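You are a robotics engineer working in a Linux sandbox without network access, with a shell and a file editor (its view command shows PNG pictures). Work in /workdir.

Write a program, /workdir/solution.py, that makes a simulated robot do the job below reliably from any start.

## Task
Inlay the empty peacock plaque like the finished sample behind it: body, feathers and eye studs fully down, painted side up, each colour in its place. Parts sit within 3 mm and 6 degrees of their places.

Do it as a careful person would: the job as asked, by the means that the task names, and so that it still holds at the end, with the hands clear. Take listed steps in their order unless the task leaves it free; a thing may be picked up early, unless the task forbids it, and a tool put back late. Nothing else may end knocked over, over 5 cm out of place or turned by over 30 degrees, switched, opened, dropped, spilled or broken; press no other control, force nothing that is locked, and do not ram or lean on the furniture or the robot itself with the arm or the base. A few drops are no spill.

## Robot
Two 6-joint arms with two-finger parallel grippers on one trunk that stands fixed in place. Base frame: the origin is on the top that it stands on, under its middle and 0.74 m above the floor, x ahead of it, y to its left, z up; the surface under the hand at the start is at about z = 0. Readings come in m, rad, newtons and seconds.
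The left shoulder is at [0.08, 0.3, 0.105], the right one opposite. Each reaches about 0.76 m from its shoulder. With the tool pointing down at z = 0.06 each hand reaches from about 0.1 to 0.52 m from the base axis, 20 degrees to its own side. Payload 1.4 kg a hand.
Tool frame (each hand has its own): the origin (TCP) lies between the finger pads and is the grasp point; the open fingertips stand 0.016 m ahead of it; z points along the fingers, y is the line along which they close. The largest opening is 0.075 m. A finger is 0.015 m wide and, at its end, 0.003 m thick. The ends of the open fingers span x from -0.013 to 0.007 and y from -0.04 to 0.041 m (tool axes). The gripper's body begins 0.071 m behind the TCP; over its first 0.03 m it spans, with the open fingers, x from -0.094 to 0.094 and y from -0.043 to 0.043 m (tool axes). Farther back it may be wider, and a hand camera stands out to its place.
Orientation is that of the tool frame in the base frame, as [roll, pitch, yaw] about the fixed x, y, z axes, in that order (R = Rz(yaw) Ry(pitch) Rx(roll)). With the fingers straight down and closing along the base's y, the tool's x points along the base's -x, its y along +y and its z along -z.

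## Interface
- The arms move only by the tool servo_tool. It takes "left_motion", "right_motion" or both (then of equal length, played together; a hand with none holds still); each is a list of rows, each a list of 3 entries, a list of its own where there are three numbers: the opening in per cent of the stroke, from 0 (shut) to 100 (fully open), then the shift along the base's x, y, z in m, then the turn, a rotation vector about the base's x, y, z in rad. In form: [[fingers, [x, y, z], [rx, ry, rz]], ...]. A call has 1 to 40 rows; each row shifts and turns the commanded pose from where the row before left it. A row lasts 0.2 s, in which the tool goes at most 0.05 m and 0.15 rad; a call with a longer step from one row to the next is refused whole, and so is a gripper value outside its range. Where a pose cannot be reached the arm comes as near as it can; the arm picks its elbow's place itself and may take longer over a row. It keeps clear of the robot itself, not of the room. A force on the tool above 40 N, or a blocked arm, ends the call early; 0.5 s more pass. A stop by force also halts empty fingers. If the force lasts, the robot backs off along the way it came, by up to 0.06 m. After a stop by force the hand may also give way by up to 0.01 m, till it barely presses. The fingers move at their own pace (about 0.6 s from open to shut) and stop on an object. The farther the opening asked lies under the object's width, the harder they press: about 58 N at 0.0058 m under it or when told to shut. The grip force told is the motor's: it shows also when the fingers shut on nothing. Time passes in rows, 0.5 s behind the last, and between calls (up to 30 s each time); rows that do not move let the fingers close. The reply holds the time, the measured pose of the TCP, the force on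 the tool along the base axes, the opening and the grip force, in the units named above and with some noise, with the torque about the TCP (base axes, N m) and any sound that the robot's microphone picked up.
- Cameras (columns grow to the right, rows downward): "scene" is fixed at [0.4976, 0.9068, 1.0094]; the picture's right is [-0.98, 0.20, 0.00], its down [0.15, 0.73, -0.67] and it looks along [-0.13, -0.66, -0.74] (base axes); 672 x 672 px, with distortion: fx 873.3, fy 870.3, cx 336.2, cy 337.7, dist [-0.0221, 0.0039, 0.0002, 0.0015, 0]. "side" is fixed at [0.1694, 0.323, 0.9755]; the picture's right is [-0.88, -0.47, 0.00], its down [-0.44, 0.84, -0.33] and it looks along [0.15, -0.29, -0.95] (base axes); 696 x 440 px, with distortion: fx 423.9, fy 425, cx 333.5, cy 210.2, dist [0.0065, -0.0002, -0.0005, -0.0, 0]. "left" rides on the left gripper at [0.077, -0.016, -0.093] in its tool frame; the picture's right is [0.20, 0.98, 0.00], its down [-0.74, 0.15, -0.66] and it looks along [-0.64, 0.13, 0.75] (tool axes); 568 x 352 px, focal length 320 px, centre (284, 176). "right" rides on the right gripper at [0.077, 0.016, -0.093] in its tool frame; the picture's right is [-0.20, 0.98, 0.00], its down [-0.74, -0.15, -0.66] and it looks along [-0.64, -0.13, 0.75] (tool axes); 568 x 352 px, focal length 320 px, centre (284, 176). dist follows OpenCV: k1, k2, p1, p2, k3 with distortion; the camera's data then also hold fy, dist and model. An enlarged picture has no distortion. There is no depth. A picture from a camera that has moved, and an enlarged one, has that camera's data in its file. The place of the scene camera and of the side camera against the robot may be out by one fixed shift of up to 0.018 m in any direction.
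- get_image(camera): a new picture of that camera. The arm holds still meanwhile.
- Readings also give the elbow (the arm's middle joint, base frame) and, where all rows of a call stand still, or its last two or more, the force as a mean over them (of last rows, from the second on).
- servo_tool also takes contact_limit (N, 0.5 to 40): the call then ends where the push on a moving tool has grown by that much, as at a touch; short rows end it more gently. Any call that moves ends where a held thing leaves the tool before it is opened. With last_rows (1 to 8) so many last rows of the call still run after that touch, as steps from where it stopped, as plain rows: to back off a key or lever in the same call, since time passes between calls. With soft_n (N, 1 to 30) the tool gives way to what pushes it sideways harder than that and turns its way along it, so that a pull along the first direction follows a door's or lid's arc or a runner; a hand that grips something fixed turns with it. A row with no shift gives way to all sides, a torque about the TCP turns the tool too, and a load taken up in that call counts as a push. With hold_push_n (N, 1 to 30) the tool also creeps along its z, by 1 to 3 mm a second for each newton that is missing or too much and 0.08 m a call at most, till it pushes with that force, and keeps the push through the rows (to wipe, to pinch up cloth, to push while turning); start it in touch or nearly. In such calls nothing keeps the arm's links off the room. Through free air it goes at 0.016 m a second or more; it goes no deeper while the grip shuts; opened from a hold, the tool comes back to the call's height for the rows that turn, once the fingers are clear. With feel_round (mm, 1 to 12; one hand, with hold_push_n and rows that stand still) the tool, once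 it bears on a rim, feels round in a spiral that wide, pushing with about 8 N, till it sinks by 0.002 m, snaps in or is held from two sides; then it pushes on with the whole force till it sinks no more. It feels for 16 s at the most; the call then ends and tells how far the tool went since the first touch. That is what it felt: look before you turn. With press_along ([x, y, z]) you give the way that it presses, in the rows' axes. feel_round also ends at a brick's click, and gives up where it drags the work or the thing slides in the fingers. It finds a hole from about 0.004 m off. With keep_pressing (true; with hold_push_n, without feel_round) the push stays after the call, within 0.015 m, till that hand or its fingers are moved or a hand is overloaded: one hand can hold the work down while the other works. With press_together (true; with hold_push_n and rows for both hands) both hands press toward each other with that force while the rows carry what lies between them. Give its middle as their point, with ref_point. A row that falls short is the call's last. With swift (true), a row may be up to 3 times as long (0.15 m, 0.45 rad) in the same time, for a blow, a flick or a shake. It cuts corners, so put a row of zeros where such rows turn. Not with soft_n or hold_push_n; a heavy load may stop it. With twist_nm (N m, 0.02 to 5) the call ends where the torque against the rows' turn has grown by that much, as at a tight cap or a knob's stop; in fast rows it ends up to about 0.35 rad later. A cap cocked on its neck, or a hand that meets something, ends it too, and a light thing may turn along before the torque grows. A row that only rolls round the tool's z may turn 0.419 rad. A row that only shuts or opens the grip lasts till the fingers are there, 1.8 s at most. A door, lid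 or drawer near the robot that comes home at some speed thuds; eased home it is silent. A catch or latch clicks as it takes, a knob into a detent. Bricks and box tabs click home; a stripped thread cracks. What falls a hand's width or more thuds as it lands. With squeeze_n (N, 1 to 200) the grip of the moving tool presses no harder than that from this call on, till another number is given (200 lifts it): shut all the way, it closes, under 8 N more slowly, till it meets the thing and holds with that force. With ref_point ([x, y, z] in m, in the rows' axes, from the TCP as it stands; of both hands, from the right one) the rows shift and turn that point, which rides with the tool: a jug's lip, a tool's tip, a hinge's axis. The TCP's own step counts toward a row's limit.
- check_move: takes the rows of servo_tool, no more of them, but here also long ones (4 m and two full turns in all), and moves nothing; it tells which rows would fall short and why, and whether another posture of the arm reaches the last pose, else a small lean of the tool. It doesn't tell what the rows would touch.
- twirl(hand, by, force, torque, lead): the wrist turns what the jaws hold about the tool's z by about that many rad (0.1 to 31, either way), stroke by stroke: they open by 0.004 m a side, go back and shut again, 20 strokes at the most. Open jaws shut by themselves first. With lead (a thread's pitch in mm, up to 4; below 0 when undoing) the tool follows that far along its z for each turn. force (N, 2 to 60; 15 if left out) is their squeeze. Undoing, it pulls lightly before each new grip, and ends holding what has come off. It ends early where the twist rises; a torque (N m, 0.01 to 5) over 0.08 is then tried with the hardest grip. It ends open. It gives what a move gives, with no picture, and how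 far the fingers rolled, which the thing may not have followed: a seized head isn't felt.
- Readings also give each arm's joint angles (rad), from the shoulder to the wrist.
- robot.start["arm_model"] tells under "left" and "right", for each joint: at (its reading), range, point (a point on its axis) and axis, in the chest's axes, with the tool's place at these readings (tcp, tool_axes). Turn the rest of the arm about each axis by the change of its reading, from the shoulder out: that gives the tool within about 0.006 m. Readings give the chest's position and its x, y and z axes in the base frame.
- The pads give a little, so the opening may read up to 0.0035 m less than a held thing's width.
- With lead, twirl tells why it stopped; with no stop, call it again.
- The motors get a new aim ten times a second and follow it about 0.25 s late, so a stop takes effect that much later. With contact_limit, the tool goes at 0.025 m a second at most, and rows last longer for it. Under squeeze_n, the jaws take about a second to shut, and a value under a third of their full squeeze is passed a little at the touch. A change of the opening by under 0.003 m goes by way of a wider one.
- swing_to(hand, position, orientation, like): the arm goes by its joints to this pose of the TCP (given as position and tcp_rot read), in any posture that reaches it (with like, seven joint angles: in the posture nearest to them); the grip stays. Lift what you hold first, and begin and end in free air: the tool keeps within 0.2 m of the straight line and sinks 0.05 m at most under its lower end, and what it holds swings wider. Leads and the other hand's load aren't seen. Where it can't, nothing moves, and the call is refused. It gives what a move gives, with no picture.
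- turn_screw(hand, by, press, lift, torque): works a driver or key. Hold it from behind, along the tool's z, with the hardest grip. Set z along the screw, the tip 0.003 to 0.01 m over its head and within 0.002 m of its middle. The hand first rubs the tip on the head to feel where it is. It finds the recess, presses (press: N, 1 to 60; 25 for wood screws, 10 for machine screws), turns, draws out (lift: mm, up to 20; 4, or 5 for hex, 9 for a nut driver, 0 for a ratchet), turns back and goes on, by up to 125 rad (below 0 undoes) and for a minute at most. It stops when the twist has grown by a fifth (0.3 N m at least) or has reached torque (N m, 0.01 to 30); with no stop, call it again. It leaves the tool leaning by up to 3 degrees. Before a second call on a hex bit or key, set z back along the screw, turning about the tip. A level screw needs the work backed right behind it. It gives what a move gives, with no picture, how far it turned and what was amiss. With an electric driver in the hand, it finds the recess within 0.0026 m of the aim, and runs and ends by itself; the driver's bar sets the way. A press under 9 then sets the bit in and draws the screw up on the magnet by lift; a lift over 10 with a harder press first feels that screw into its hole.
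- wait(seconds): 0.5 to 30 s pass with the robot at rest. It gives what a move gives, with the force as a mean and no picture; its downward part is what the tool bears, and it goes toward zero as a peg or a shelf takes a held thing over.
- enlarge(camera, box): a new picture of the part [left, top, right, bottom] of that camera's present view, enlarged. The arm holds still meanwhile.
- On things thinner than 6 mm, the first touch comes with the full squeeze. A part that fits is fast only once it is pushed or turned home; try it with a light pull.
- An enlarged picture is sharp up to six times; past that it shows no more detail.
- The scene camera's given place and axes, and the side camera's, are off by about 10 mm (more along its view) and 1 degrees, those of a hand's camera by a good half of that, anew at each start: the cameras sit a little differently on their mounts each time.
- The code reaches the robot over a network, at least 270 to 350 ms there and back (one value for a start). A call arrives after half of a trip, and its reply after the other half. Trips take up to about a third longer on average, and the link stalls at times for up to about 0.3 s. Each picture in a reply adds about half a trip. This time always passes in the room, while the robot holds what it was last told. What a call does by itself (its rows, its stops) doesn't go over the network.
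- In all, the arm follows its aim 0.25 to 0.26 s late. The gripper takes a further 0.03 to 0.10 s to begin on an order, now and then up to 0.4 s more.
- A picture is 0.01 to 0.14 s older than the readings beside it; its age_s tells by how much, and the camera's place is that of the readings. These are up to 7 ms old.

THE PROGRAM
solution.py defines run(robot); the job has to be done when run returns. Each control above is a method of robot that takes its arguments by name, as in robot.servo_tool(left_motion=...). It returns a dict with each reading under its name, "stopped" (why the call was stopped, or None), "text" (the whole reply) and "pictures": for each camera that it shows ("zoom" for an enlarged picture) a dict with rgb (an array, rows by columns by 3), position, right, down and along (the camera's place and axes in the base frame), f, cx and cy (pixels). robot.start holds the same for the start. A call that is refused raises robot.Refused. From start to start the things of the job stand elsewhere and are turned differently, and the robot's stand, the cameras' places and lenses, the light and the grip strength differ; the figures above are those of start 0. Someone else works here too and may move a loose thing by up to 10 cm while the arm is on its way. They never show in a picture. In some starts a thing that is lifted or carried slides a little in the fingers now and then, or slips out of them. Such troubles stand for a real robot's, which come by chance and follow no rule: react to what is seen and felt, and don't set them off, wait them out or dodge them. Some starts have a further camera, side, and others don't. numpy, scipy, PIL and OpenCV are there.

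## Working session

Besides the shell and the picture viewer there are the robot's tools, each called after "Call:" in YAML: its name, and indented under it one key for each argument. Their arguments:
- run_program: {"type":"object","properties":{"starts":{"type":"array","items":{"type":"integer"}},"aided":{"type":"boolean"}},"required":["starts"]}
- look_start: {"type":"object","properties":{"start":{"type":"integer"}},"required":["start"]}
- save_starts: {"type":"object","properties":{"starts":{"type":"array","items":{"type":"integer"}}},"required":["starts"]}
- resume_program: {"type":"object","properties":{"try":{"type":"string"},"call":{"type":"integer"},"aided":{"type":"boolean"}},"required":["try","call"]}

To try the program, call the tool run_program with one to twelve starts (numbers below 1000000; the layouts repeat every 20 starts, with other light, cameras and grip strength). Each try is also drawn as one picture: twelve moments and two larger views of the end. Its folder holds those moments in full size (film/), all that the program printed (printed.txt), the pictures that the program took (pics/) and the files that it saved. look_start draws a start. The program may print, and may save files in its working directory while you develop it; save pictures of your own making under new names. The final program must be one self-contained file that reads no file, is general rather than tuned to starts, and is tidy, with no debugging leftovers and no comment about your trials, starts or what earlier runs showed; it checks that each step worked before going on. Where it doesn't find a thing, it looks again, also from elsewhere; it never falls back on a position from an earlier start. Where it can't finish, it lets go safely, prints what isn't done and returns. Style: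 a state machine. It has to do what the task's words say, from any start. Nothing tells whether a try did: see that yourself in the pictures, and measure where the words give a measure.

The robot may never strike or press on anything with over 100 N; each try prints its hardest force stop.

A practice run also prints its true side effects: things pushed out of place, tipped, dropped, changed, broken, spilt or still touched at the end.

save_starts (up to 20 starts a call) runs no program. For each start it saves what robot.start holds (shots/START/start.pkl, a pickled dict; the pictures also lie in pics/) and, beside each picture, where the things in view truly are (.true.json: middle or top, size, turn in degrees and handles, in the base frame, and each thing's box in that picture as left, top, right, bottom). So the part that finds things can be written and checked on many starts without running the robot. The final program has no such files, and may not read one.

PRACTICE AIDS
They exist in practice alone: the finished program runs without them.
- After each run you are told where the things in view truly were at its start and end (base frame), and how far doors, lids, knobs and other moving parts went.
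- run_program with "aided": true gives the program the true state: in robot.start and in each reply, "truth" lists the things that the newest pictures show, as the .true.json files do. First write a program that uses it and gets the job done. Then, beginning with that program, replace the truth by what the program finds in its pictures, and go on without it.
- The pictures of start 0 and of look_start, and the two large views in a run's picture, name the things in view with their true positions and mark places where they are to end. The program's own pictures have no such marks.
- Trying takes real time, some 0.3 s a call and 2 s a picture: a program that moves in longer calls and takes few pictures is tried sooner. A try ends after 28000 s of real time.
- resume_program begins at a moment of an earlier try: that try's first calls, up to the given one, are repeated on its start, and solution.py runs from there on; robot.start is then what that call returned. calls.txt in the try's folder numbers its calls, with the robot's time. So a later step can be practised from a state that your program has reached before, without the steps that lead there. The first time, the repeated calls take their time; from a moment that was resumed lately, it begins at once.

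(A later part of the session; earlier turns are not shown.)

```bash
cd /workdir && cat src/h_job.py
```

```text
# ------------------------------------------------------------------------------- the job

class State(Enum):
    FIND_PLAQUE = auto()
    CALIBRATE = auto()
    READ_SAMPLE = auto()
    SURVEY = auto()
    CHOOSE = auto()
    EXAMINE = auto()
    APPROACH = auto()
    DRAG = auto()
    GRIP = auto()
    CARRY = auto()
    SET_DOWN = auto()
    ALIGN = auto()
    INSERT = auto()
    RELEASE = auto()
    CHECK = auto()
    SEARCH = auto()
    RECOVER = auto()
    ABANDON = auto()
    INSPECT = auto()
    FINISH = auto()


@dataclass(eq=False)
class Seat:
    """A place in the plaque, the paint that belongs there, and for a stud the feather's seat."""

    name: str
    paint: str
    place: np.ndarray
    host: "Seat" = None
    part: Part = None

    @property
    def depth(self):
        return FEATHER.height if self.host else POCKET_DEPTH

    def vacate(self):
        """Count its part as loose again."""
        self.part.askew, self.part.seat, self.part = True, None, None


IN_HAND_SPREAD = np.array([2.5 * MM, 0.6 * MM, 2.5 * MM, 1.5 * DEG, 4 * DEG, 3 * DEG])     # in the tool's axes
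LANDMARK_SPREAD = np.array([3 * MM, 3 * MM, 2 * MM, 0.6 * DEG, 0.6 * DEG, 1.5 * DEG])
HOVER = 6 * MM             # of a part over its seat's rim, when it is lined up
OVERTRAVEL = 5 * MM        # of the command beyond the place where a part bears: a few newtons
MOST_SETBACKS = 40


def wiggle(rows, radius):
    """Offsets along a widening and closing spiral with a slight twist, which let a part slide off a rim."""
    steps = np.arange(1, rows + 1)
    cos, sin, twist = np.cos(0.7 * steps), np.sin(0.7 * steps), np.sin(1.1 * steps) / 0.14
    size = radius * np.interp(steps / rows, [0, 0.75, 1], [0.4, 1, 0])
    return size[:, None] * np.c_[cos, sin, np.zeros((rows, 3)), twist]


class Job:
    """The state machine. Each state is a method that returns the next state."""

    def __init__(self, robot):
        self.arms = [Arm(robot, "left", 1), Arm(robot, "right", -1)]
        self.arms[0].partner, self.arms[1].partner = self.arms[::-1]
        self.viewpoints = {arm: Viewpoints(arm) for arm in self.arms}
        self.room = Room(self.arms)
        self.plaque = shift(0.32, 0.08, PLAQUE_TOP)
        self.seats = []
        self.part = self.seat = self.transfer = None     # the step in hand
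        self.in_hand = None                              # the held part's pose in the tool frame
        self.target = None                               # the seat's pose in the latest picture
        self.setbacks = self.surveys = self.inspections = 0
        self.mishaps = 0                                 # setbacks since the part was gripped
        self.plaque_in_doubt = False

    def run(self):
        state = State.FIND_PLAQUE
        while state:
            state = self.step(state)

    def step(self, state):
        try:
            return getattr(self, state.name.lower())()
        except Setback as setback:
            print(f"{state.name.lower()}: {setback}")
            self.setbacks += 1
            if state is State.FINISH:
                return None
            if self.seats and self.setbacks <= MOST_SETBACKS:
                return State.RECOVER
            if not self.seats and self.setbacks < 3:
                return State.FIND_PLAQUE
            return State.FINISH if self.in_hand is None else State.ABANDON

    # Helpers shared by the states.

    def park(self, arm):
        if np.abs(arm.posture - arm.parked).max() > 0.15:
            travel(self.room, arm, arm.parked)

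    def use(self, arm):
        self.park(arm.partner)
        self.arm = arm

    def look_from(self, arm, merits, tried):
        """A view from the best of the arm's viewpoints not yet tried, or None."""
        self.use(arm)
        arm.opening = STROKE
        return arm.look() if self.viewpoints[arm].visit(self.room, merits, tried) else None

    def looks_at(self, points, most, farthest=0.45):
        """Views from either arm that between them show the points, until all have been shown."""
        cover = {arm: self.viewpoints[arm].coverage(points, farthest) for arm in self.arms}
        tried = {arm: [] for arm in self.arms}
        unseen = np.ones(len(points), bool)
        for _ in range(most):
            merits = {arm: cover[arm][:, unseen].sum(1) * (1 if arm is self.arm else 0.6) for arm in cover}
            arm = max(merits, key=lambda arm: merits[arm].max(), default=None)
            if arm is None or merits[arm].max() <= 0.015 * len(points):
                return
            view = self.look_from(arm, merits[arm], tried[arm])
            if view is None:
                del cover[arm]
                continue
            unseen &= ~(view.sees(points) & (norm(points - view.eye, axis=1) < farthest + 0.03))
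            yield view

    def screens(self, but=()):
        """Everything known that can hide a part."""
        face = self.plaque @ shift(0, 0, -POCKET_DEPTH)
        return [self.room.jig[0], (PLAQUE_FACE, face)] + self.room.sample + self.room.things(but)

    def observe(self, view, strays=()):
        """Bring the loose parts and the table's map up to date; look on the jig too for the stray paints."""
        room = self.room
        for part in [part for part in room.parts if part.seat is None]:
            if is_gone(view, part, self.screens([part])):
                room.parts.remove(part)
        for paint in SHAPE_OF:
            for found in detect_parts(view, paint, self.screens()):
                self.enter(found)
        for paint in strays:
            known = [part.pose for part in room.parts if part.paint == paint]
            for found in detect_strays(view, paint, self.screens(), known, room.jig[0][1]):
                self.enter(found)
        room.clutter.take(view, self.screens())

    def enter(self, found):
        """Add a sighted part to those known, or improve what is known of it."""
        twins = [part for part in self.room.parts if (part.seat is None or part.shape is found.shape)
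                 and norm(part.middle - found.middle) < (0.03 if part.paint == found.paint else 0.018)]
        if not twins:
            self.room.parts.append(found)
        elif not any(twin.seat for twin in twins):
            twin = self.part if self.part in twins else twins[0]
            self.room.parts = [part for part in self.room.parts if part is twin or part not in twins]
            alike = found.pose[:3, 2] @ twin.pose[:3, 2]
            if not found.oriented and abs(alike) > 0.7:
                found.pose, found.oriented = found.pose @ END_FOR_END if alike < 0 else found.pose, twin.oriented
            if not twin.askew and found.quality > 0.7 * twin.quality or found.oriented > twin.oriented:
                twin.paint, twin.pose, twin.quality, twin.oriented = found.paint, found.pose, found.quality, found.oriented

    def missing(self):
        """Paints of which fewer parts are known than the plaque needs."""
        return Counter(seat.paint for seat in self.seats) - Counter(part.paint for part in self.room.parts)

    def seat_pose(self, seat):
        return seat.host.part.pose if seat.host else self.plaque @ seat.place

    def sight_seat(self, view, seat, others):
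        """The seat's pose as this view shows it, from the plaque's edges or the feather's."""
        if seat.host:
            feather = seat.host.part
            shape, paint, pose, place = FEATHER, feather.paint, feather.pose, shift()
            others = self.screens([feather, self.part]) + others
        else:
            shape, paint, pose, place = PLAQUE, "cream", self.plaque, seat.place
            others = self.room.things([self.part]) + others
        for reach in (10, 24):
            fit = fit_pose([view], shape, paint, pose, LANDMARK_SPREAD * reach / 10, others, reach)
            if fit.good:
                return fit.pose @ place
        self.plaque_in_doubt = True
        raise Setback(f"the seat of {seat.name} is not recognised")

    def sight_held(self, view):
        """Measure how the part sits in the fingers, where it may have slid; returns its pose."""
        part = self.part
        spread = np.abs(np.kron(np.eye(2), self.in_hand[:3, :3].T)) @ IN_HAND_SPREAD
        if part.shape is STUD:
            spread[5] = 0.01 * DEG
        fit = fit_pose([view], part.shape, part.paint, view.tool @ self.in_hand, spread, (), 10)
        if not fit.good or fit.support < 0.7:
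            slides = [shift(0, 0, z) @ turn("y", pitch) for z, pitch in zip(*grid([0, 6 * MM], np.arange(-2, 3) * 0.25))]
            fits = [fit_pose([view], part.shape, part.paint, view.tool @ slide @ self.in_hand, 2 * spread, (), 20)
                    for slide in slides]
            fit = max([fit] + fits, key=lambda fit: fit.good * fit.support * fit.count)
        if not fit.good:
            raise Setback("the part in the hand is not recognised")
        part.pose = with_eye_on_top(view, part.paint, fit.pose)[0]
        self.in_hand = inv(view.tool) @ part.pose
        return part.pose

    def closeup(self, pose):
        """A picture; for a stud at the pose, one enlarged on it and on the feather around it."""
        corners = np.array(grid([-0.028, 0.028], [-0.028, 0.028], [-8 * MM, STUD.height])).T
        return self.arm.look(apply(pose, corners) if self.part.shape is STUD else None)

    def rise(self, height):
        """Lift the hand straight up by that much, as far as the arm allows."""
        arm = self.arm
        line = arm.joints(shift(0, 0, np.linspace(0, height, 12)) @ arm.pose)
        straight = np.logical_and.accumulate(arm.slack(line) > min(0.02, arm.slack(line[0]) - 0.005))
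        goal = within_reach(arm, shift(0, 0, height) @ arm.pose)
        if straight.sum() > 1:
            arm.move_to(arm.tool(line[straight][-1]), pace=0.012)
        if not straight.all():
            arm.move_to(goal)

    def holding(self):
        return self.in_hand is not None and self.arm.gap > GRIP_WIDTH[self.part.shape] / 3

    # Getting to know the table.

    def find_plaque(self):
        ahead = np.array(grid(np.arange(0.22, 0.47, 0.04), np.arange(-0.12, 0.3, 0.04), [PLAQUE_TOP])).T
        for arm in self.arms:
            self.park(arm)
        for arm in self.arms:
            merits, tried = self.viewpoints[arm].coverage(ahead, 0.5).sum(1), []
            for _ in range(4):
                view = self.look_from(arm, merits, tried)
                fit = view and find_plaque(view, self.plaque, 0.16)
                if fit and is_plaque(fit):
                    self.plaque = shift(*fit.pose[:2, 3], PLAQUE_TOP) @ turn("z", heading(fit.pose))
                    self.room.set_plaque(self.plaque)
                    return State.CALIBRATE
        raise Setback("the empty plaque is not found")

    def calibrate(self):
        sightings = []
        for arm in (self.arm, self.arm.partner):
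            sightings += self.sight_plaque(arm)
        plaque, misses = calibrate(self.arms, sightings, {}, self.plaque)
        sightings = [sighting for sighting, miss in zip(sightings, misses) if miss < 12]
        views = {arm: [view for view, _ in sightings if view.arm is arm] for arm in self.arms}
        if min(map(len, views.values())) < 4:
            raise Setback("the views of the plaque disagree")
        fingers = {arm: fit_fingers(views[arm]) for arm in self.arms}
        self.plaque, _ = calibrate(self.arms, sightings, {a: fit for a, fit in fingers.items() if fit.good}, plaque)
        self.room.set_plaque(self.plaque)
        for arm in self.arms:
            balance = CREAM / np.median(np.vstack([view.rgb[view.paint("cream") > 0.5] for view in views[arm]]), 0)
            arm.white, arm.calibrated = balance / balance[1], True
        return State.READ_SAMPLE

    def sight_plaque(self, arm):
        """Fits of the plaque from postures that differ as much as they can."""
        stock = self.viewpoints[arm]
        shown = stock.coverage(apply(self.plaque, PLAQUE.points[::20]), 0.42).mean(1)
        merits, sightings, tried = ramp(shown, 0.3 * shown.max(), 0.7 * shown.max()), [], []
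        while len(sightings) < 6 and len(tried) < 14:
            novelty = np.min([norm((stock.postures - other) * [1.5, 1.5, 1.5, 1.5, 1.5, 1], axis=1)
                              for other in tried or [arm.parked]], 0)
            view = self.look_from(arm, merits * novelty, tried)
            if view is None:
                break
            fit = find_plaque(view, self.plaque, 0.05)
            if is_plaque(fit):
                sightings.append((view, view.relative(fit)))
        return sightings

    def read_sample(self):
        pose = self.plaque @ shift(0.28, 0.04) @ SAMPLE_STANCE
        votes = np.zeros((2, len(FEATHER_SEATS), 3))
        unread = np.ones(len(FEATHER_SEATS), bool)
        tried = {arm: [] for arm in self.arms}
        for arm in [self.arm] * 3 + [self.arm.partner] * 4 + [self.arm] * 3:
            eyes = (pose @ FEATHER_SEATS @ shift(0, 0, STUD.height))[unread, :3, 3]
            points = np.vstack([apply(pose, PLAQUE_LOOPS[0]), np.repeat(eyes, 3, 0)])
            view = self.look_from(arm, self.viewpoints[arm].coverage(points, 0.5, pose[:3, 2]).sum(1), tried[arm])
            fit = view and find_sample(view, self.plaque)
            if not fit or not fit.good or fit.count < 150:
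                continue
            pose = fit.pose
            self.room.set_sample(pose)
            votes += read_sample(view, pose)
            ranked = np.sort(votes)
            unread = (ranked[..., 2] < 0.5 + 3 * ranked[..., 1]).any(0)
            if not unread.any():
                break
        else:
            raise Setback("the sample's colours cannot be read")
        feathers = [Seat(f"feather {i + 1}", FEATHER_PAINTS[choice], FEATHER_SEATS[i])
                    for i, choice in enumerate(votes[0].argmax(1))]
        studs = [Seat(f"stud {i + 1}", STUD_PAINTS[choice], FEATHER_SEATS[i], feathers[i])
                 for i, choice in enumerate(votes[1].argmax(1))]
        self.seats = [Seat("the body", "blue", BODY_SEAT)] + feathers + studs
        return State.SURVEY

    def survey(self):
        wider = 0.04 * min(self.surveys, 2)
        points = np.array(grid(np.arange(0.11 - wider, 0.65, 0.03), np.arange(-0.42 - wider, 0.5 + wider, 0.03), [0.01])).T
        fixed = self.room.jig + self.room.sample + self.room.robot
        points = points[np.all([shape.distance(apply(inv(pose), points)) > 5 * MM for shape, pose in fixed], 0)]
        self.surveys += 1
        for view in self.looks_at(points, 14, 0.42 - wider):
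            self.observe(view, self.missing() if self.surveys > 2 else ())
            if self.surveys > 1 and not self.missing():
                break
        return State.SURVEY if self.missing() and self.surveys < 2 else State.CHOOSE

    # Bringing one part to its seat.

    def choose(self):
        """Take the body, then the feathers, then the studs, each kind in the handiest order."""
< truncated lines 321-324 >
...place[1, 3]))
            for seat in seats:
                options = []
                for part in self.room.parts:
                    if part.paint == seat.paint and part.seat is None and part.setbacks < 8:
                        transfer = plan_transfer(self.room, part, self.seat_pose(seat))
                        if transfer is None and shape is FEATHER:
                            transfer = plan_drag(self.room, part)
                        if transfer is None and shape is STUD and lean(part.pose) > 45 * DEG:
                            transfer = plan_tip(self.room, part)
                        if transfer:
                            options.append((transfer.cost + part.setbacks, part, transfer))
                if options:
                    _, self.part, self.transfer = min(options, key=lambda option: option[0])
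                    self.seat = seat
                    return State.EXAMINE if self.transfer.kind == "tip" and not self.part.oriented else State.APPROACH
        return State.SURVEY if self.missing() and self.surveys < 6 else State.INSPECT

    def examine(self):
        """Look at the ends of a fallen stud until the dot tells which is its top."""
        arm, part, tried = self.transfer.arm, self.part, []
        stock = self.viewpoints[arm]
        facing = sum(stock.coverage(part.middle[None], 0.35, sense * part.pose[:3, 2])[:, 0] for sense in (1, -1))
        merits = facing * stock.coverage(part.middle[None])[:, 0] / norm(stock.cameras[:, :3, 3] - part.middle, axis=1)
        while not part.oriented and len(tried) < 4 and (view := self.look_from(arm, merits, tried)):
            self.observe(view)
        part.oriented = True
        return State.CHOOSE

    def approach(self):
        """Look at the part from just behind the grip."""
        arm, part = self.transfer.arm, self.part
        self.use(arm)
        planned = part.pose
        arm.opening = GRIP_WIDTH[part.shape] + 2 * PICK_SPARE
        travel(self.room, arm, arm.joints(within_reach(arm, planned @ self.transfer.grip @ shift(0, 0, -LOOK_HEIGHT))))
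        view, part.quality = arm.look(), 0
        self.observe(view)
        spread = resting_spread(part.shape, part.pose, 4 * MM, 5 * DEG, part.askew)
        fit = fit_pose([view], part.shape, part.paint, part.pose, spread, self.screens([part]), 10)
        if part not in self.room.parts or not fit.good:
            print(f"the {part.paint} part is not where it was")
            return State.SEARCH
        part.pose = with_eye_on_top(view, part.paint, fit.pose)[0]
        if part.shape is STUD:
            part.pose = part.pose @ turn("z", heading(inv(part.pose) @ planned))
        if norm(apply(part.pose, part.shape.corners) - apply(planned, part.shape.corners), axis=1).max() > 0.012:
            part.setbacks += 0.25
            return State.CHOOSE
        path = arm.line_to(part.pose @ self.transfer.grip)
        if (arm.slack(path) < 0).any() or tight(arm, path) and not arm.can_follow(path):
            arm.refused.append(arm.joints(planned @ self.transfer.grip))
            return State.CHOOSE
        return State.DRAG if self.transfer.kind == "drag" else State.GRIP

    def reach_down(self):
        arm, pose = self.arm, self.part.pose @ self.transfer.grip
        arm.move_to(shift(0, 0, CLEAR_HEIGHT) @ pose, 1.5 * MM)
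        arm.follow(arm.line_to(pose), 6 * MM)
        if arm.pose[2, 3] - pose[2, 3] > 7 * MM:
            raise Setback("the fingers met something")
        if norm(arm.pose[:3, 3] - pose[:3, 3]) > 2 * MM:
            arm.follow(arm.line_to(pose), 6 * MM, arm.detour(0.7 * SHAKE))

    def drag(self):
        arm, part = self.arm, self.part
        arm.set_opening(0)
        self.reach_down()
        pull = shift(*(self.transfer.goal - part.pose)[:2, 3])
        arm.follow(arm.line_to(pull @ arm.pose), 8 * MM)
        part.pose, part.quality = pull @ part.pose, 0
        part.setbacks += 1
        self.rise(LOOK_HEIGHT)
        return State.SEARCH

    def grip(self):
        arm, part = self.arm, self.part
        self.reach_down()
        arm.set_opening(0)
        if abs(arm.gap - GRIP_WIDTH[part.shape] + 2 * MM) > 6 * MM:
            raise Setback("the fingers did not close on the part")
        self.in_hand, self.mishaps = inv(arm.pose) @ part.pose, 0
        self.in_hand[1, 3] = inv(self.transfer.grip)[1, 3]
        arm.move_to(shift(0, 0, CLEAR_HEIGHT) @ arm.pose, pace=0.008)
        return State.CARRY

    def carry(self):
        arm, transfer = self.arm, self.transfer
        hover = shift(0, 0, HOVER + 3 * MM + (self.seat.depth if transfer.kind == "seat" else 0)) @ transfer.goal
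        path = carry_route(self.room, arm, self.part, self.in_hand, hover)
        arm.move_to(arm.tool(path[0]))
        arm.follow(path[1:], 0.025)
        arm.move_to(hover @ inv(self.in_hand), 2.5 * MM, 0.01)
        return State.ALIGN if transfer.kind == "seat" else State.SET_DOWN

    def set_down(self):
        arm, part, transfer = self.arm, self.part, self.transfer
        if transfer.kind == "stage" and not self.mishaps:
            self.sight_held(self.closeup(arm.pose @ self.in_hand))
        down = transfer.goal @ inv(self.in_hand)
        arm.move_to(shift(0, 0, HOVER) @ down, 2 * MM, 0.01)
        arm.servo(arm.bearing(arm.pose[2, 3] - down[2, 3], OVERTRAVEL + 2 * MM) + arm.still(1))
        self.let_go()
        part.pose, part.askew = transfer.goal, False
        if self.plaque_in_doubt:
            return State.INSPECT
        return State.CHOOSE if transfer.kind == "stage" else State.SEARCH

    def let_go(self):
        """Ease the pressure, open the fingers a little and lift them clear."""
        arm, part = self.arm, self.part
        part.pose, part.quality = arm.pose @ self.in_hand, 0
        arm.servo(arm.bearing(0, 1 * MM))
        arm.set_opening(arm.gap + 2 * (RELEASE_SPARE + 1 * MM))
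        self.in_hand = None
        self.rise(LOOK_HEIGHT)

    def align(self):
        """Steer the part over its seat by what one picture shows of both."""
        arm, part, seat = self.arm, self.part, self.seat
        for _ in range(4):
            view = self.closeup(arm.pose @ self.in_hand)
            held = self.sight_held(view)
            self.target = self.sight_seat(view, seat, [(part.shape, held)])
            if seat.host and (lean(self.target) > 3 * DEG or self.target[2, 3] > PLAQUE_TOP - 2.5 * MM):
                seat.host.part.pose = self.target
                seat.host.vacate()
                raise Setback(f"{seat.host.name} is not down in its seat")
            if part.shape is STUD:
                self.target = self.target @ turn("z", heading(inv(self.target) @ held))
            misses = apply(inv(self.target) @ held, part.shape.corners) - part.shape.corners - [0, 0, seat.depth + HOVER]
            if norm(misses[:, :2], axis=1).max() < 0.8 * MM and np.abs(misses[:, 2]).max() < 2.5 * MM:
                break
            hover = shift(0, 0, seat.depth + HOVER) @ self.target @ inv(self.in_hand)
            if lean(held) > 60 * DEG or self.room.clearance(arm, arm.joints(hover)[None], arm.gap, [part])[0] < 1 * MM:
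                raise Setback("the part is held too far askew")
            arm.move_to(hover, 0.7 * MM, 5 * MM)
            if norm(misses, axis=1).max() < 4 * MM:
                break
        return State.INSERT

    def insert(self):
        """Lower the part into its seat, wiggle it off the rim if need be, and press it home."""
        arm, depth = self.arm, self.seat.depth
        home = self.target @ inv(self.in_hand)
        fingertips = apply(inv(self.in_hand), np.reshape(finger_rings(arm.gap), (-1, 3)))[:, 2].min()
        arm.follow(arm.line_to(shift(0, 0, depth) @ home), 2 * MM)
        arm.follow(arm.line_to(shift(0, 0, depth + 1 * MM) @ home), 1.5 * MM, arm.lift(-7 * MM, 1.5 * MM) + arm.still(1))
        for _ in range(3):
            height = arm.pose[2, 3] - home[2, 3]
            if height < depth - 4 * MM:
                arm.servo(arm.bearing(height, OVERTRAVEL) + arm.detour(wiggle(14, 3.5 * MM)))
            else:
                arm.servo(arm.bearing(0, OVERTRAVEL) + arm.detour(wiggle(34, 6 * MM)))
            if arm.pose[2, 3] - home[2, 3] < max(0, depth - fingertips) + depth / 4:
                return State.RELEASE
        arm.servo(arm.bearing(0, 0))
        arm.move_to(shift(0, 0, depth + HOVER) @ home, 2 * MM, 5 * MM)
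        self.part.setbacks += 0.25
        self.mishaps += 0.25
        if self.mishaps >= 1:
            raise Setback(f"the part does not go into the seat of {self.seat.name}")
        return State.ALIGN

    def release(self):
        self.let_go()
        return State.CHECK

    def check(self):
        """Make sure that the part lies fully down in its seat; else it counts as loose again."""
        part, seat = self.part, self.seat
        view = self.closeup(self.seat_pose(seat))
        target = self.sight_seat(view, seat, [(part.shape, part.pose)])
        if part.shape is STUD:
            target = target @ turn("z", heading(inv(target) @ part.pose))
        found = fit_in_seat(view, part, target, seat.depth, self.screens([part]))
        if found is None:
            print(f"the {part.paint} part is not seen in the seat of {seat.name}")
            return State.SEARCH
        fit, down = found
        part.pose, eye = with_eye_on_top(view, part.paint, fit.pose)
        if down and eye is not False:
            error = inv(target) @ fit.pose
            part.pose = self.seat_pose(seat) @ shift(*error[:2, 3]) @ turn("z", heading(error))
            part.seat, seat.part = seat, part
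        else:
            print(f"the {part.paint} part is not down in the seat of {seat.name}")
            part.askew = True
            part.setbacks += 1
        return State.CHOOSE

    # When something goes wrong.

    def search(self):
        """Look around the place where the part was last known to be."""
        part = self.part
        if part in self.room.parts:
            self.room.parts.remove(part)
        points = at_height(np.vstack([circle(radius, 12) for radius in (0.02, 0.06, 0.1, 0.13)]), 0.01)
        for view in self.looks_at(points + [*part.middle[:2], 0], 5, 0.38):
            self.observe(view, [part.paint])
            if part.paint not in self.missing():
                for found in self.room.parts:
                    if found.paint == part.paint and norm(found.middle - part.middle) < 0.02:
                        found.setbacks = part.setbacks + 0.5
                return State.CHOOSE
        return State.SURVEY

    def recover(self):
        """After a setback: put a held part on the table, or free the hand and look for the part."""
        arm, part = self.arm, self.part
        if part is not None:
            part.setbacks += 1
        arm.servo(arm.still(6))
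        if self.holding():
            self.mishaps += 1
            if self.mishaps > 3:
                return State.ABANDON
            self.transfer = plan_set_down(self.room, arm, part, self.in_hand)
            self.rise(CLEAR_HEIGHT)
            return State.CARRY if self.transfer else State.ABANDON
        if self.in_hand is not None:
            part.pose, self.in_hand = arm.pose @ self.in_hand, None
        if arm.pose[2, 3] < 0.1:
            arm.set_opening(arm.gap + 8 * MM)
            self.rise(LOOK_HEIGHT)
        if self.plaque_in_doubt:
            return State.INSPECT
        return State.CHOOSE if part is None or part.seat else State.SEARCH

    def abandon(self):
        """Lower a part that cannot be taken anywhere until it bears on something, and let it go."""
        arm = self.arm
        try:
            for _ in range(25):
                height = arm.pose[2, 3]
                arm.servo(arm.lift(-OVERTRAVEL))
                if height - arm.pose[2, 3] < 1 * MM:
                    break
        except Setback as setback:
            print(setback)
        self.part.pose, self.in_hand = arm.pose @ self.in_hand, None
        arm.set_opening(arm.gap + 8 * MM)
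        self.rise(LOOK_HEIGHT)
        return State.SEARCH if self.setbacks <= MOST_SETBACKS else State.FINISH

    # The end.

    def inspect(self):
        """Look the whole plaque over; go on if it has moved or a part has left its seat."""
        self.inspections += 1
        self.part = None
        filled = [seat for seat in self.seats if seat.part]
        doubted, self.plaque_in_doubt = self.plaque_in_doubt, False
        confirmed = set()
        for _ in range(3):
            points = [self.plaque @ seat.place for seat in self.seats if seat not in confirmed]
            points = np.vstack([apply(pose, at_height(circle(0.04, 6), 0.02)) for pose in points])
            for view in self.looks_at(points, 2, 0.3):
                if self.resight_plaque(view):
                    confirmed |= {seat for seat in filled if self.shows_seated(view, seat)}
            if confirmed.issuperset(filled):
                break
        faulty = [seat for seat in filled if seat not in confirmed]
        for seat in faulty:
            print(f"the {seat.paint} part is no longer seen in the seat of {seat.name}")
            seat.vacate()
        return State.CHOOSE if (doubted or faulty) and self.inspections < 5 else State.FINISH

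    def resight_plaque(self, view):
        """Find the plaque in a view, and follow it with its inlay if it has moved; returns whether it is seen."""
        inlay = [part for part in self.room.parts if part.seat]
        fit = fit_pose([view], PLAQUE, "cream", self.plaque, LANDMARK_SPREAD, self.room.things(), 14)
        if not fit.good:
            pose = find_plaque(view, self.plaque, 0.12).pose
            moved = [(part.shape, pose @ inv(self.plaque) @ part.pose) for part in inlay]
            fit = fit_pose([view], PLAQUE, "cream", pose, LANDMARK_SPREAD, moved, 10)
        if not fit.good or fit.count < 100:
            return False
        if norm(apply(fit.pose, PLAQUE_LOOPS[0]) - apply(self.plaque, PLAQUE_LOOPS[0]), axis=1).max() > 8 * MM:
            move = shift(*fit.pose[:2, 3], PLAQUE_TOP) @ turn("z", heading(fit.pose)) @ inv(self.plaque)
            for part in inlay:
                part.pose = move @ part.pose
            self.plaque = move @ self.plaque
            self.room.set_plaque(self.plaque)
        view.place(self.plaque @ inv(fit.pose) @ view.pose)
        return True

    def shows_seated(self, view, seat):
        part = seat.part
        if not view.sees(part.middle[None])[0]:
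            return False
        found = fit_in_seat(view, part, part.pose, seat.depth, self.screens([part]))
        return found is not None and found[1]

    def finish(self):
        for seat in self.seats:
            if seat.part is None:
                print(f"not done: the {seat.paint} part for {seat.name}")
        if not self.seats:
            print("not done: nothing is inlaid")
        for arm in self.arms:
            self.park(arm)
        return None


def run(robot):
    Job(robot).run()
```

Call:
run_program:
  starts: [121,123,126,129]

```text
start 121: the program ran to its end; ended at 990 s after 424 calls; force stops 0; side effects: none; picture: runs/013_start121/film.png
truly, at the start (base frame, m): peacock body middle [0.498, -0.06, 0.01], turned -117.0 degrees; tail feather middle [0.503, 0.425, 0.01], turned 50.0 degrees; eye stud middle [0.524, -0.154, 0.016], turned -69.0 degrees; tail feather middle [0.345, -0.088, 0.01], turned -154.0 degrees; eye stud middle [0.234, -0.13, 0.016], turned -62.0 degrees; tail feather middle [0.162, 0.443, 0.01], turned 8.0 degrees; eye stud middle [0.413, -0.106, 0.016], turned -91.0 degrees; tail feather middle [0.189, -0.039, 0.01], turned -162.0 degrees; eye stud middle [0.594, -0.165, 0.016], turned 41.0 degrees; tail feather middle [0.404, 0.441, 0.01], turned 0.0 degrees; eye stud middle [0.117, -0.163, 0.016], turned 0.0 degrees; tail feather middle [0.249, 0.458, 0.01], turned -9.0 degrees; eye stud middle [0.267, -0.078, 0.016], turned -103.0 degrees; empty peacock plaque middle [0.364, 0.18, 0.02], turned -90.0 degrees; plaque jig middle [0.364, 0.18, 0.009], turned -90.0 degrees; finished sample middle [0.586, 0.187, 0.121], turned -89.0 degrees
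truly, at the end (base frame, m): peacock body middle [0.31, 0.181, 0.03], turned -90.0 degrees; tail feather middle [0.414, 0.153, 0.03], turned -106.0 degrees; eye stud middle [0.392, 0.098, 0.036], turned -40.0 degrees; tail feather middle [0.383, 0.255, 0.03], turned -42.0 degrees; eye stud middle [0.392, 0.265, 0.036], turned -118.0 degrees; tail feather middle [0.384, 0.107, 0.03], turned -138.0 degrees; eye stud middle [0.337, 0.07, 0.036], turned 135.0 degrees; tail feather middle [0.333, 0.28, 0.03], turned -10.0 degrees; eye stud middle [0.425, 0.15, 0.036], turned 104.0 degrees; tail feather middle [0.413, 0.208, 0.03], turned -75.0 degrees; eye stud middle [0.335, 0.292, 0.036], turned -34.0 degrees; tail feather middle [0.334, 0.082, 0.03], turned -170.0 degrees; eye stud middle [0.425, 0.212, 0.036], turned -115.0 degrees; lotus petal middle [0.293, 0.599, 0.053], turned -90.0 degrees; lotus petal middle [0.293, 0.675, 0.053], turned -90.0 degrees; lotus petal middle [0.413, 0.633, 0.053], turned -90.0 degrees
146 grip: the fingers met something
calls 424 sim 989.5 real 1147

start 123: the program ran to its end; ended at 1085 s after 453 calls; force stops 0; side effects: none; picture: runs/013_start123/film.png
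truly, at the start (base frame, m): peacock body middle [0.607, -0.113, 0.01], turned -86.0 degrees; tail feather middle [0.514, 0.367, 0.01], turned -21.0 degrees; eye stud middle [0.442, -0.145, 0.016], turned -51.0 degrees; tail feather middle [0.34, -0.202, 0.01], turned -163.0 degrees; eye stud middle [0.465, -0.241, 0.016], turned 29.0 degrees; tail feather middle [0.226, 0.329, 0.01], turned -146.0 degrees; eye stud middle [0.522, -0.172, 0.016], turned -61.0 degrees; tail feather middle [0.16, -0.075, 0.01], turned -109.0 degrees; eye stud middle [0.526, -0.24, 0.016], turned -74.0 degrees; tail feather middle [0.418, 0.357, 0.01], turned 11.0 degrees; eye stud middle [0.269, -0.305, 0.016], turned -121.0 degrees; tail feather middle [0.321, 0.371, 0.01], turned -21.0 degrees; eye stud middle [0.43, -0.285, 0.016], turned -68.0 degrees; lotus petal middle [0.293, 0.499, 0.053], turned -90.0 degrees; empty peacock plaque middle [0.364, 0.08, 0.02], turned -90.0 degrees; plaque jig middle [0.364, 0.08, 0.009], turned -90.0 degrees
truly, at the end (base frame, m): peacock body middle [0.311, 0.08, 0.03], turned -89.0 degrees; tail feather middle [0.415, 0.054, 0.03], turned -105.0 degrees; eye stud middle [0.337, 0.192, 0.036], turned 74.0 degrees; tail feather middle [0.336, -0.019, 0.03], turned -169.0 degrees; eye stud middle [0.392, 0.165, 0.036], turned 147.0 degrees; tail feather middle [0.414, 0.109, 0.03], turned -74.0 degrees; eye stud middle [0.338, -0.031, 0.036], turned -147.0 degrees; tail feather middle [0.334, 0.179, 0.03], turned -10.0 degrees; eye stud middle [0.427, 0.051, 0.036], turned 179.0 degrees; tail feather middle [0.385, 0.006, 0.03], turned -138.0 degrees; eye stud middle [0.393, -0.003, 0.036], turned 172.0 degrees; tail feather middle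 [0.384, 0.156, 0.03], turned -42.0 degrees; eye stud middle [0.426, 0.112, 0.036], turned 158.0 degrees; lotus petal middle [0.293, 0.499, 0.053], turned -90.0 degrees; lotus petal middle [0.293, 0.575, 0.053], turned -90.0 degrees; lotus petal middle [0.413, 0.533, 0.053], turned -90.0 degrees
127 grip: the fingers met something
calls 453 sim 1084.5 real 1200

start 126: the program ran to its end; ended at 1378 s after 550 calls; force stops 0; side effects: none; picture: runs/013_start126/film.png
truly, at the start (base frame, m): peacock body middle [0.623, -0.134, 0.01], turned 154.0 degrees; tail feather middle [0.496, 0.336, 0.01], turned 16.0 degrees; eye stud middle [0.517, -0.267, 0.016], turned -100.0 degrees; tail feather middle [0.464, -0.216, 0.01], turned 172.0 degrees; eye stud middle [0.356, -0.367, 0.016], turned -116.0 degrees; tail feather middle [0.226, 0.288, 0.01], turned -4.0 degrees; eye stud middle [0.408, -0.206, 0.016], turned -114.0 degrees; tail feather middle [0.328, -0.22, 0.01], turned -146.0 degrees; eye stud middle [0.515, -0.365, 0.016], turned 11.0 degrees; tail feather middle [0.42, 0.313, 0.01], turned 0.0 degrees; eye stud middle [0.225, -0.294, 0.016], turned -98.0 degrees; tail feather middle [0.349, 0.301, 0.01], turned 5.0 degrees; eye stud middle [0.292, -0.34, 0.016], turned -65.0 degrees; lotus petal middle [0.293, 0.449, 0.053], turned -90.0 degrees; lotus petal middle [0.413, 0.483, 0.053], turned -90.0 degrees; petal rack middle [0.347, 0.525, 0.014], turned -90.0 degrees
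truly, at the end (base frame, m): peacock body middle [0.312, 0.03, 0.03], turned -90.0 degrees; tail feather middle [0.336, 0.129, 0.03], turned -11.0 degrees; eye stud middle [0.338, 0.142, 0.036], turned -41.0 degrees; tail feather middle [0.335, -0.069, 0.03], turned -171.0 degrees; eye stud middle [0.427, -0.002, 0.036], turned 42.0 degrees; tail feather middle [0.415, 0.058, 0.03], turned -75.0 degrees; eye stud middle [0.338, -0.081, 0.036], turned -89.0 degrees; tail feather middle [0.414, 0.001, 0.03], turned -107.0 degrees; eye stud middle [0.394, 0.113, 0.036], turned -74.0 degrees; tail feather middle [0.384, -0.045, 0.03], turned -138.0 degrees; eye stud middle [0.393, -0.053, 0.036], turned 18.0 degrees; tail feather middle [0.386, 0.104, 0.03], turned -42.0 degrees; eye stud middle [0.427, 0.062, 0.036], turned 113.0 degrees; lotus petal middle [0.293, 0.449, 0.053], turned -90.0 degrees; lotus petal middle [0.293, 0.525, 0.053], turned -90.0 degrees; lotus petal middle [0.293, 0.601, 0.053], turned -90.0 degrees
136 the purple part is not down in the seat of feather 2
215 insert: the part does not go into the seat of feather 3
277 insert: the part does not go into the seat of feather 3
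calls 550 sim 1378.0 real 1540

start 129: the program ran to its end; ended at 1020 s after 426 calls; force stops 0; side effects: none; picture: runs/013_start129/film.png
truly, at the start (base frame, m): peacock body middle [0.511, -0.136, 0.01], turned -78.0 degrees; tail feather middle [0.494, 0.411, 0.01], turned 18.0 degrees; eye stud middle [0.536, -0.07, 0.016], turned -80.0 degrees; tail feather middle [0.355, -0.12, 0.01], turned -138.0 degrees; eye stud middle [0.267, -0.15, 0.016], turned -93.0 degrees; tail feather middle [0.184, 0.334, 0.01], turned 25.0 degrees; eye stud middle [0.335, -0.236, 0.016], turned -64.0 degrees; tail feather middle [0.126, -0.036, 0.01], turned 146.0 degrees; eye stud middle [0.513, -0.292, 0.016], turned 61.0 degrees; tail feather middle [0.394, 0.416, 0.01], turned -3.0 degrees; eye stud middle [0.141, -0.174, 0.016], turned -101.0 degrees; tail feather middle [0.313, 0.405, 0.01], turned 6.0 degrees; eye stud middle [0.439, -0.281, 0.016], turned 26.0 degrees; empty peacock plaque middle [0.364, 0.13, 0.02], turned -90.0 degrees; plaque jig middle [0.364, 0.13, 0.009], turned -90.0 degrees; finished sample middle [0.637, 0.244, 0.121], turned -91.0 degrees
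truly, at the end (base frame, m): peacock body middle [0.31, 0.131, 0.03], turned -90.0 degrees; tail feather middle [0.333, 0.229, 0.03], turned -10.0 degrees; eye stud middle [0.391, 0.048, 0.036], turned -54.0 degrees; tail feather middle [0.383, 0.206, 0.03], turned -42.0 degrees; eye stud middle [0.391, 0.215, 0.036], turned 150.0 degrees; tail feather middle [0.383, 0.056, 0.03], turned -139.0 degrees; eye stud middle [0.425, 0.161, 0.036], turned 30.0 degrees; tail feather middle [0.412, 0.103, 0.03], turned -106.0 degrees; eye stud middle [0.424, 0.099, 0.036], turned 91.0 degrees; tail feather middle [0.412, 0.158, 0.03], turned -74.0 degrees; eye stud middle [0.336, 0.242, 0.036], turned -137.0 degrees; tail feather middle [0.334, 0.032, 0.03], turned -170.0 degrees; eye stud middle [0.336, 0.02, 0.036], turned 5.0 degrees; lotus petal middle [0.293, 0.549, 0.053], turned -90.0 degrees; lotus petal middle [0.293, 0.625, 0.053], turned -90.0 degrees; lotus petal middle [0.413, 0.583, 0.053], turned -90.0 degrees
329 the yellow part is not where it was
342 align: a pose is out of reach
calls 426 sim 1019.7 real 1190
```

```bash
cd /workdir && ls runs/013_start121 && cat ins.py && cat lg.sh && W=170 ./lg.sh 013_start126 120 140
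```

```text
calls.txt
dev.txt
film
film.png
ov
pics
printed.txt
solution.py
st
import sys,re,glob
for r in sys.argv[1:]:
  for f in sorted(glob.glob(f'/workdir/runs/{r}*/dev.txt')):
    print(f.split('/')[-2]); state=''; cur=''; last=''
    for l in open(f):
        m=re.search(r'STATE (\w+) ?(.*)',l)
        if m:
            state=m[1]
            if state=='APPROACH': seat=' '.join(m[2].split()[:2])+' '+re.search(r'(left|right) tilt \d+',l)[0].replace(' tilt ','')
            if state=='INSERT': cur=f"{l[1:5]} {seat:18s}"
            elif state not in('RELEASE','CHECK') and cur: print(re.sub(r'\[ +','[',re.sub(' +',' ',cur))[:230]); cur=''
        elif state=='INSERT' and 'servo' in l:
            m=re.search(r'rel \[(.*?)\]',l); v=m[1].split() if m else []
            cur+=f" {'W' if int(l.split('servo')[1].split()[1])>=20 else '>'}({' '.join(v[:3])})"
        elif state=='CHECK' and 'seated' in l: cur+=' ='+l.split('seated')[1].split(None,1)[1].strip()
#!/bin/bash
# lg.sh run from to [grep -v pattern]
awk -v a=$2 -v b=$3 '{n=substr($0,2,4)+0} n>=a && n<=b' runs/$1*/dev.txt | grep -vE "${4:-^$}" | sed -E 's/^\[ *([0-9]+) +[0-9.]+ +[0-9]+\]/\1/; s/\[ +/[/g; s/ +/ /g; s/ \]/]/g' | cut -c1-${W:-190}
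120 servo l 10 g75 [-2.4 4.2 -40.2] [0.3 0.3 -0.1] -> [347. 315.3 39.8] F [-0.6 -0.5 -0.3] gap 56.0 
121 servo l 5 g75 [-0.1 -1.3 -19.8] [0. 0.2 -0.3] -> [347.7 314.4 22.8] F [-0.1 0.5 1.4] gap 56.0 
122 servo l 8 g75 [-0.8 -0.4 -2.8] [0. 0.5 -0.2] -> [345.5 313.3 17.2] F [-1.1 0.4 -0.5] gap 56.0 
123 servo l 3 g0 [0. 0. 0.] [0. 0. 0.] -> [345.6 313.1 17.2] F [-0.1 0.8 -0.6] gap 40.3 {'squeeze_n': 30.0} 
124 servo l 4 g0 [0. 0. 20.] [0. -0. 0.] -> [345. 313.1 35.3] F [-0.4 0.6 -0.5] gap 40.3 
124 STATE CARRY 
125 servo l 3 g0 [0. 0. 32.1] [0. -0. 0.] -> [345.4 313. 68.] F [1.8 0.3 -0.3] gap 40.3 
126 servo l 10 g0 [48.1 -199.5 -1.] [-1. -0.4 -46.6] -> [395.1 114.1 69.7] F [4. -2.8 1.] gap 40.3 
127 servo l 9 g0 [-1.6 -0.6 -11.7] [0.2 0.5 -0.] -> [391.5 114.6 55.2] F [0.1 0.3 0.5] gap 40.3 
127 STATE ALIGN 
128 look l x1.0 q [-24. 30. -8. -19. 3. 74.]
128 fit sight_held purple [395.5 111. 34.6 1.8 -0.6 48.6] moved [-0.9 0.5 0.2 1. -1.4 1.] s0.85 n116
128 fit sight_seat cream [320.8 27.4 28. 0.2 0.1 -0.4] moved [-2.1 0.5 0. 0.2 0.1 0.] s1.00 n101
129 servo l 9 g0 [0.8 0.2 -0.3] [-1.6 -0.1 -0.9] -> [392.4 114.5 56.5] F [-1.1 1.5 -0.6] gap 40.3 rel [-0.1 -0.3 15.6 -0.2 -0.2 0.] tips 6.8 
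129 STATE INSERT 
130 servo l 5 g0 [-0.1 0.3 -7.6] [-0. 0.2 -0.] -> [393.1 114.2 49.7] F [-1.3 0.7 -2.3] gap 40.3 rel [0.2 -1.1 8.8 -0.2 -0.2 0.] tips 6.8 
131 servo l 7 g0 [-0.8 0.6 -6.8] [-0. 0.2 -0.] -> [392.9 114.8 44.8] F [1. 0. 0.6] gap 40.3 rel [0.5 -0.6 3.9 -0.2 -0.2 0.] tips 6.8 
132 servo l 17 g0 [-0. 0.7 -6.2] [0.5 0.1 0.] -> [392.9 114.6 42.8] F [0.3 0.4 2.3] gap 40.3 rel [0.2 -0.8 1.9 -0.5 0.1 -0.6] tips 6.8 
132 STATE RELEASE 
133 servo l 3 g0 [1.2 -1.3 5.9] [-0.8 -0.4 -0.6] -> [392.8 114.7 43.] F [-1.7 1. 0.4] gap 40.3 
134 servo l 3 g64 [0. 0. 0.] [0. 0. 0.] -> [393.4 115.7 42.9] F [-5.4 1.9 -1.3] gap 48.2 {'squeeze_n': 30.0} 
135 servo l 6 g64 [0. -0. 55.] [0. -0. -0.] -> [393.4 115.6 93.5] F [2.3 -0.6 -1.7] gap 48.2 
135 STATE CHECK 
136 look l x1.0 q [-23. 29. -15. -12. 1. 71.]
136 fit sight_seat cream [320.8 26.6 28.1 0.1 0.1 -0.3] moved [-2.2 -0.4 0.1 0.1 0.1 0.1] s1.00 n130
136 seated feather [-0.6 0.8 0. 1.4 4.2 -1.] False s0.89 n136
136 PRINT the purple part is not down in the seat of feather 2
136 STATE CHOOSE missing {} known 13
136 STATE APPROACH feather 2 purple at [396. 110.4 20.2 -0.3 4.6 46.6] seat left tilt 8 cost 0.5 goal [399.3 110.5 20. 0. 0. 47.6]
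137 servo l 2 g75 [-2.1 -3.9 6.6] [5.1 -2.5 0.5] -> [391.8 112. 100.4] F [0. 0.8 -1.2] gap 56.2 
138 look l x1.0 q [-26. 29. -17. -10. 6. 75.]
138 fit approach purple [395.3 111.2 20.1 2.4 5.9 45.6] moved [0.1 1.1 -0.1 2.9 0.2 -0.9] s0.90 n131
138 STATE GRIP 
139 servo l 9 g75 [1.1 3.2 -34.9] [2.4 2.2 -0.9] -> [392.4 113.8 69.] F [-2.5 1.2 -0.8] gap 56.2 
140 servo l 8 g75 [0.4 1.1 -2.8] [-0.2 0.4 -0.1] -> [392.5 114.1 64.7] F [-0.8 0.9 -0.4] gap 56.2 
```

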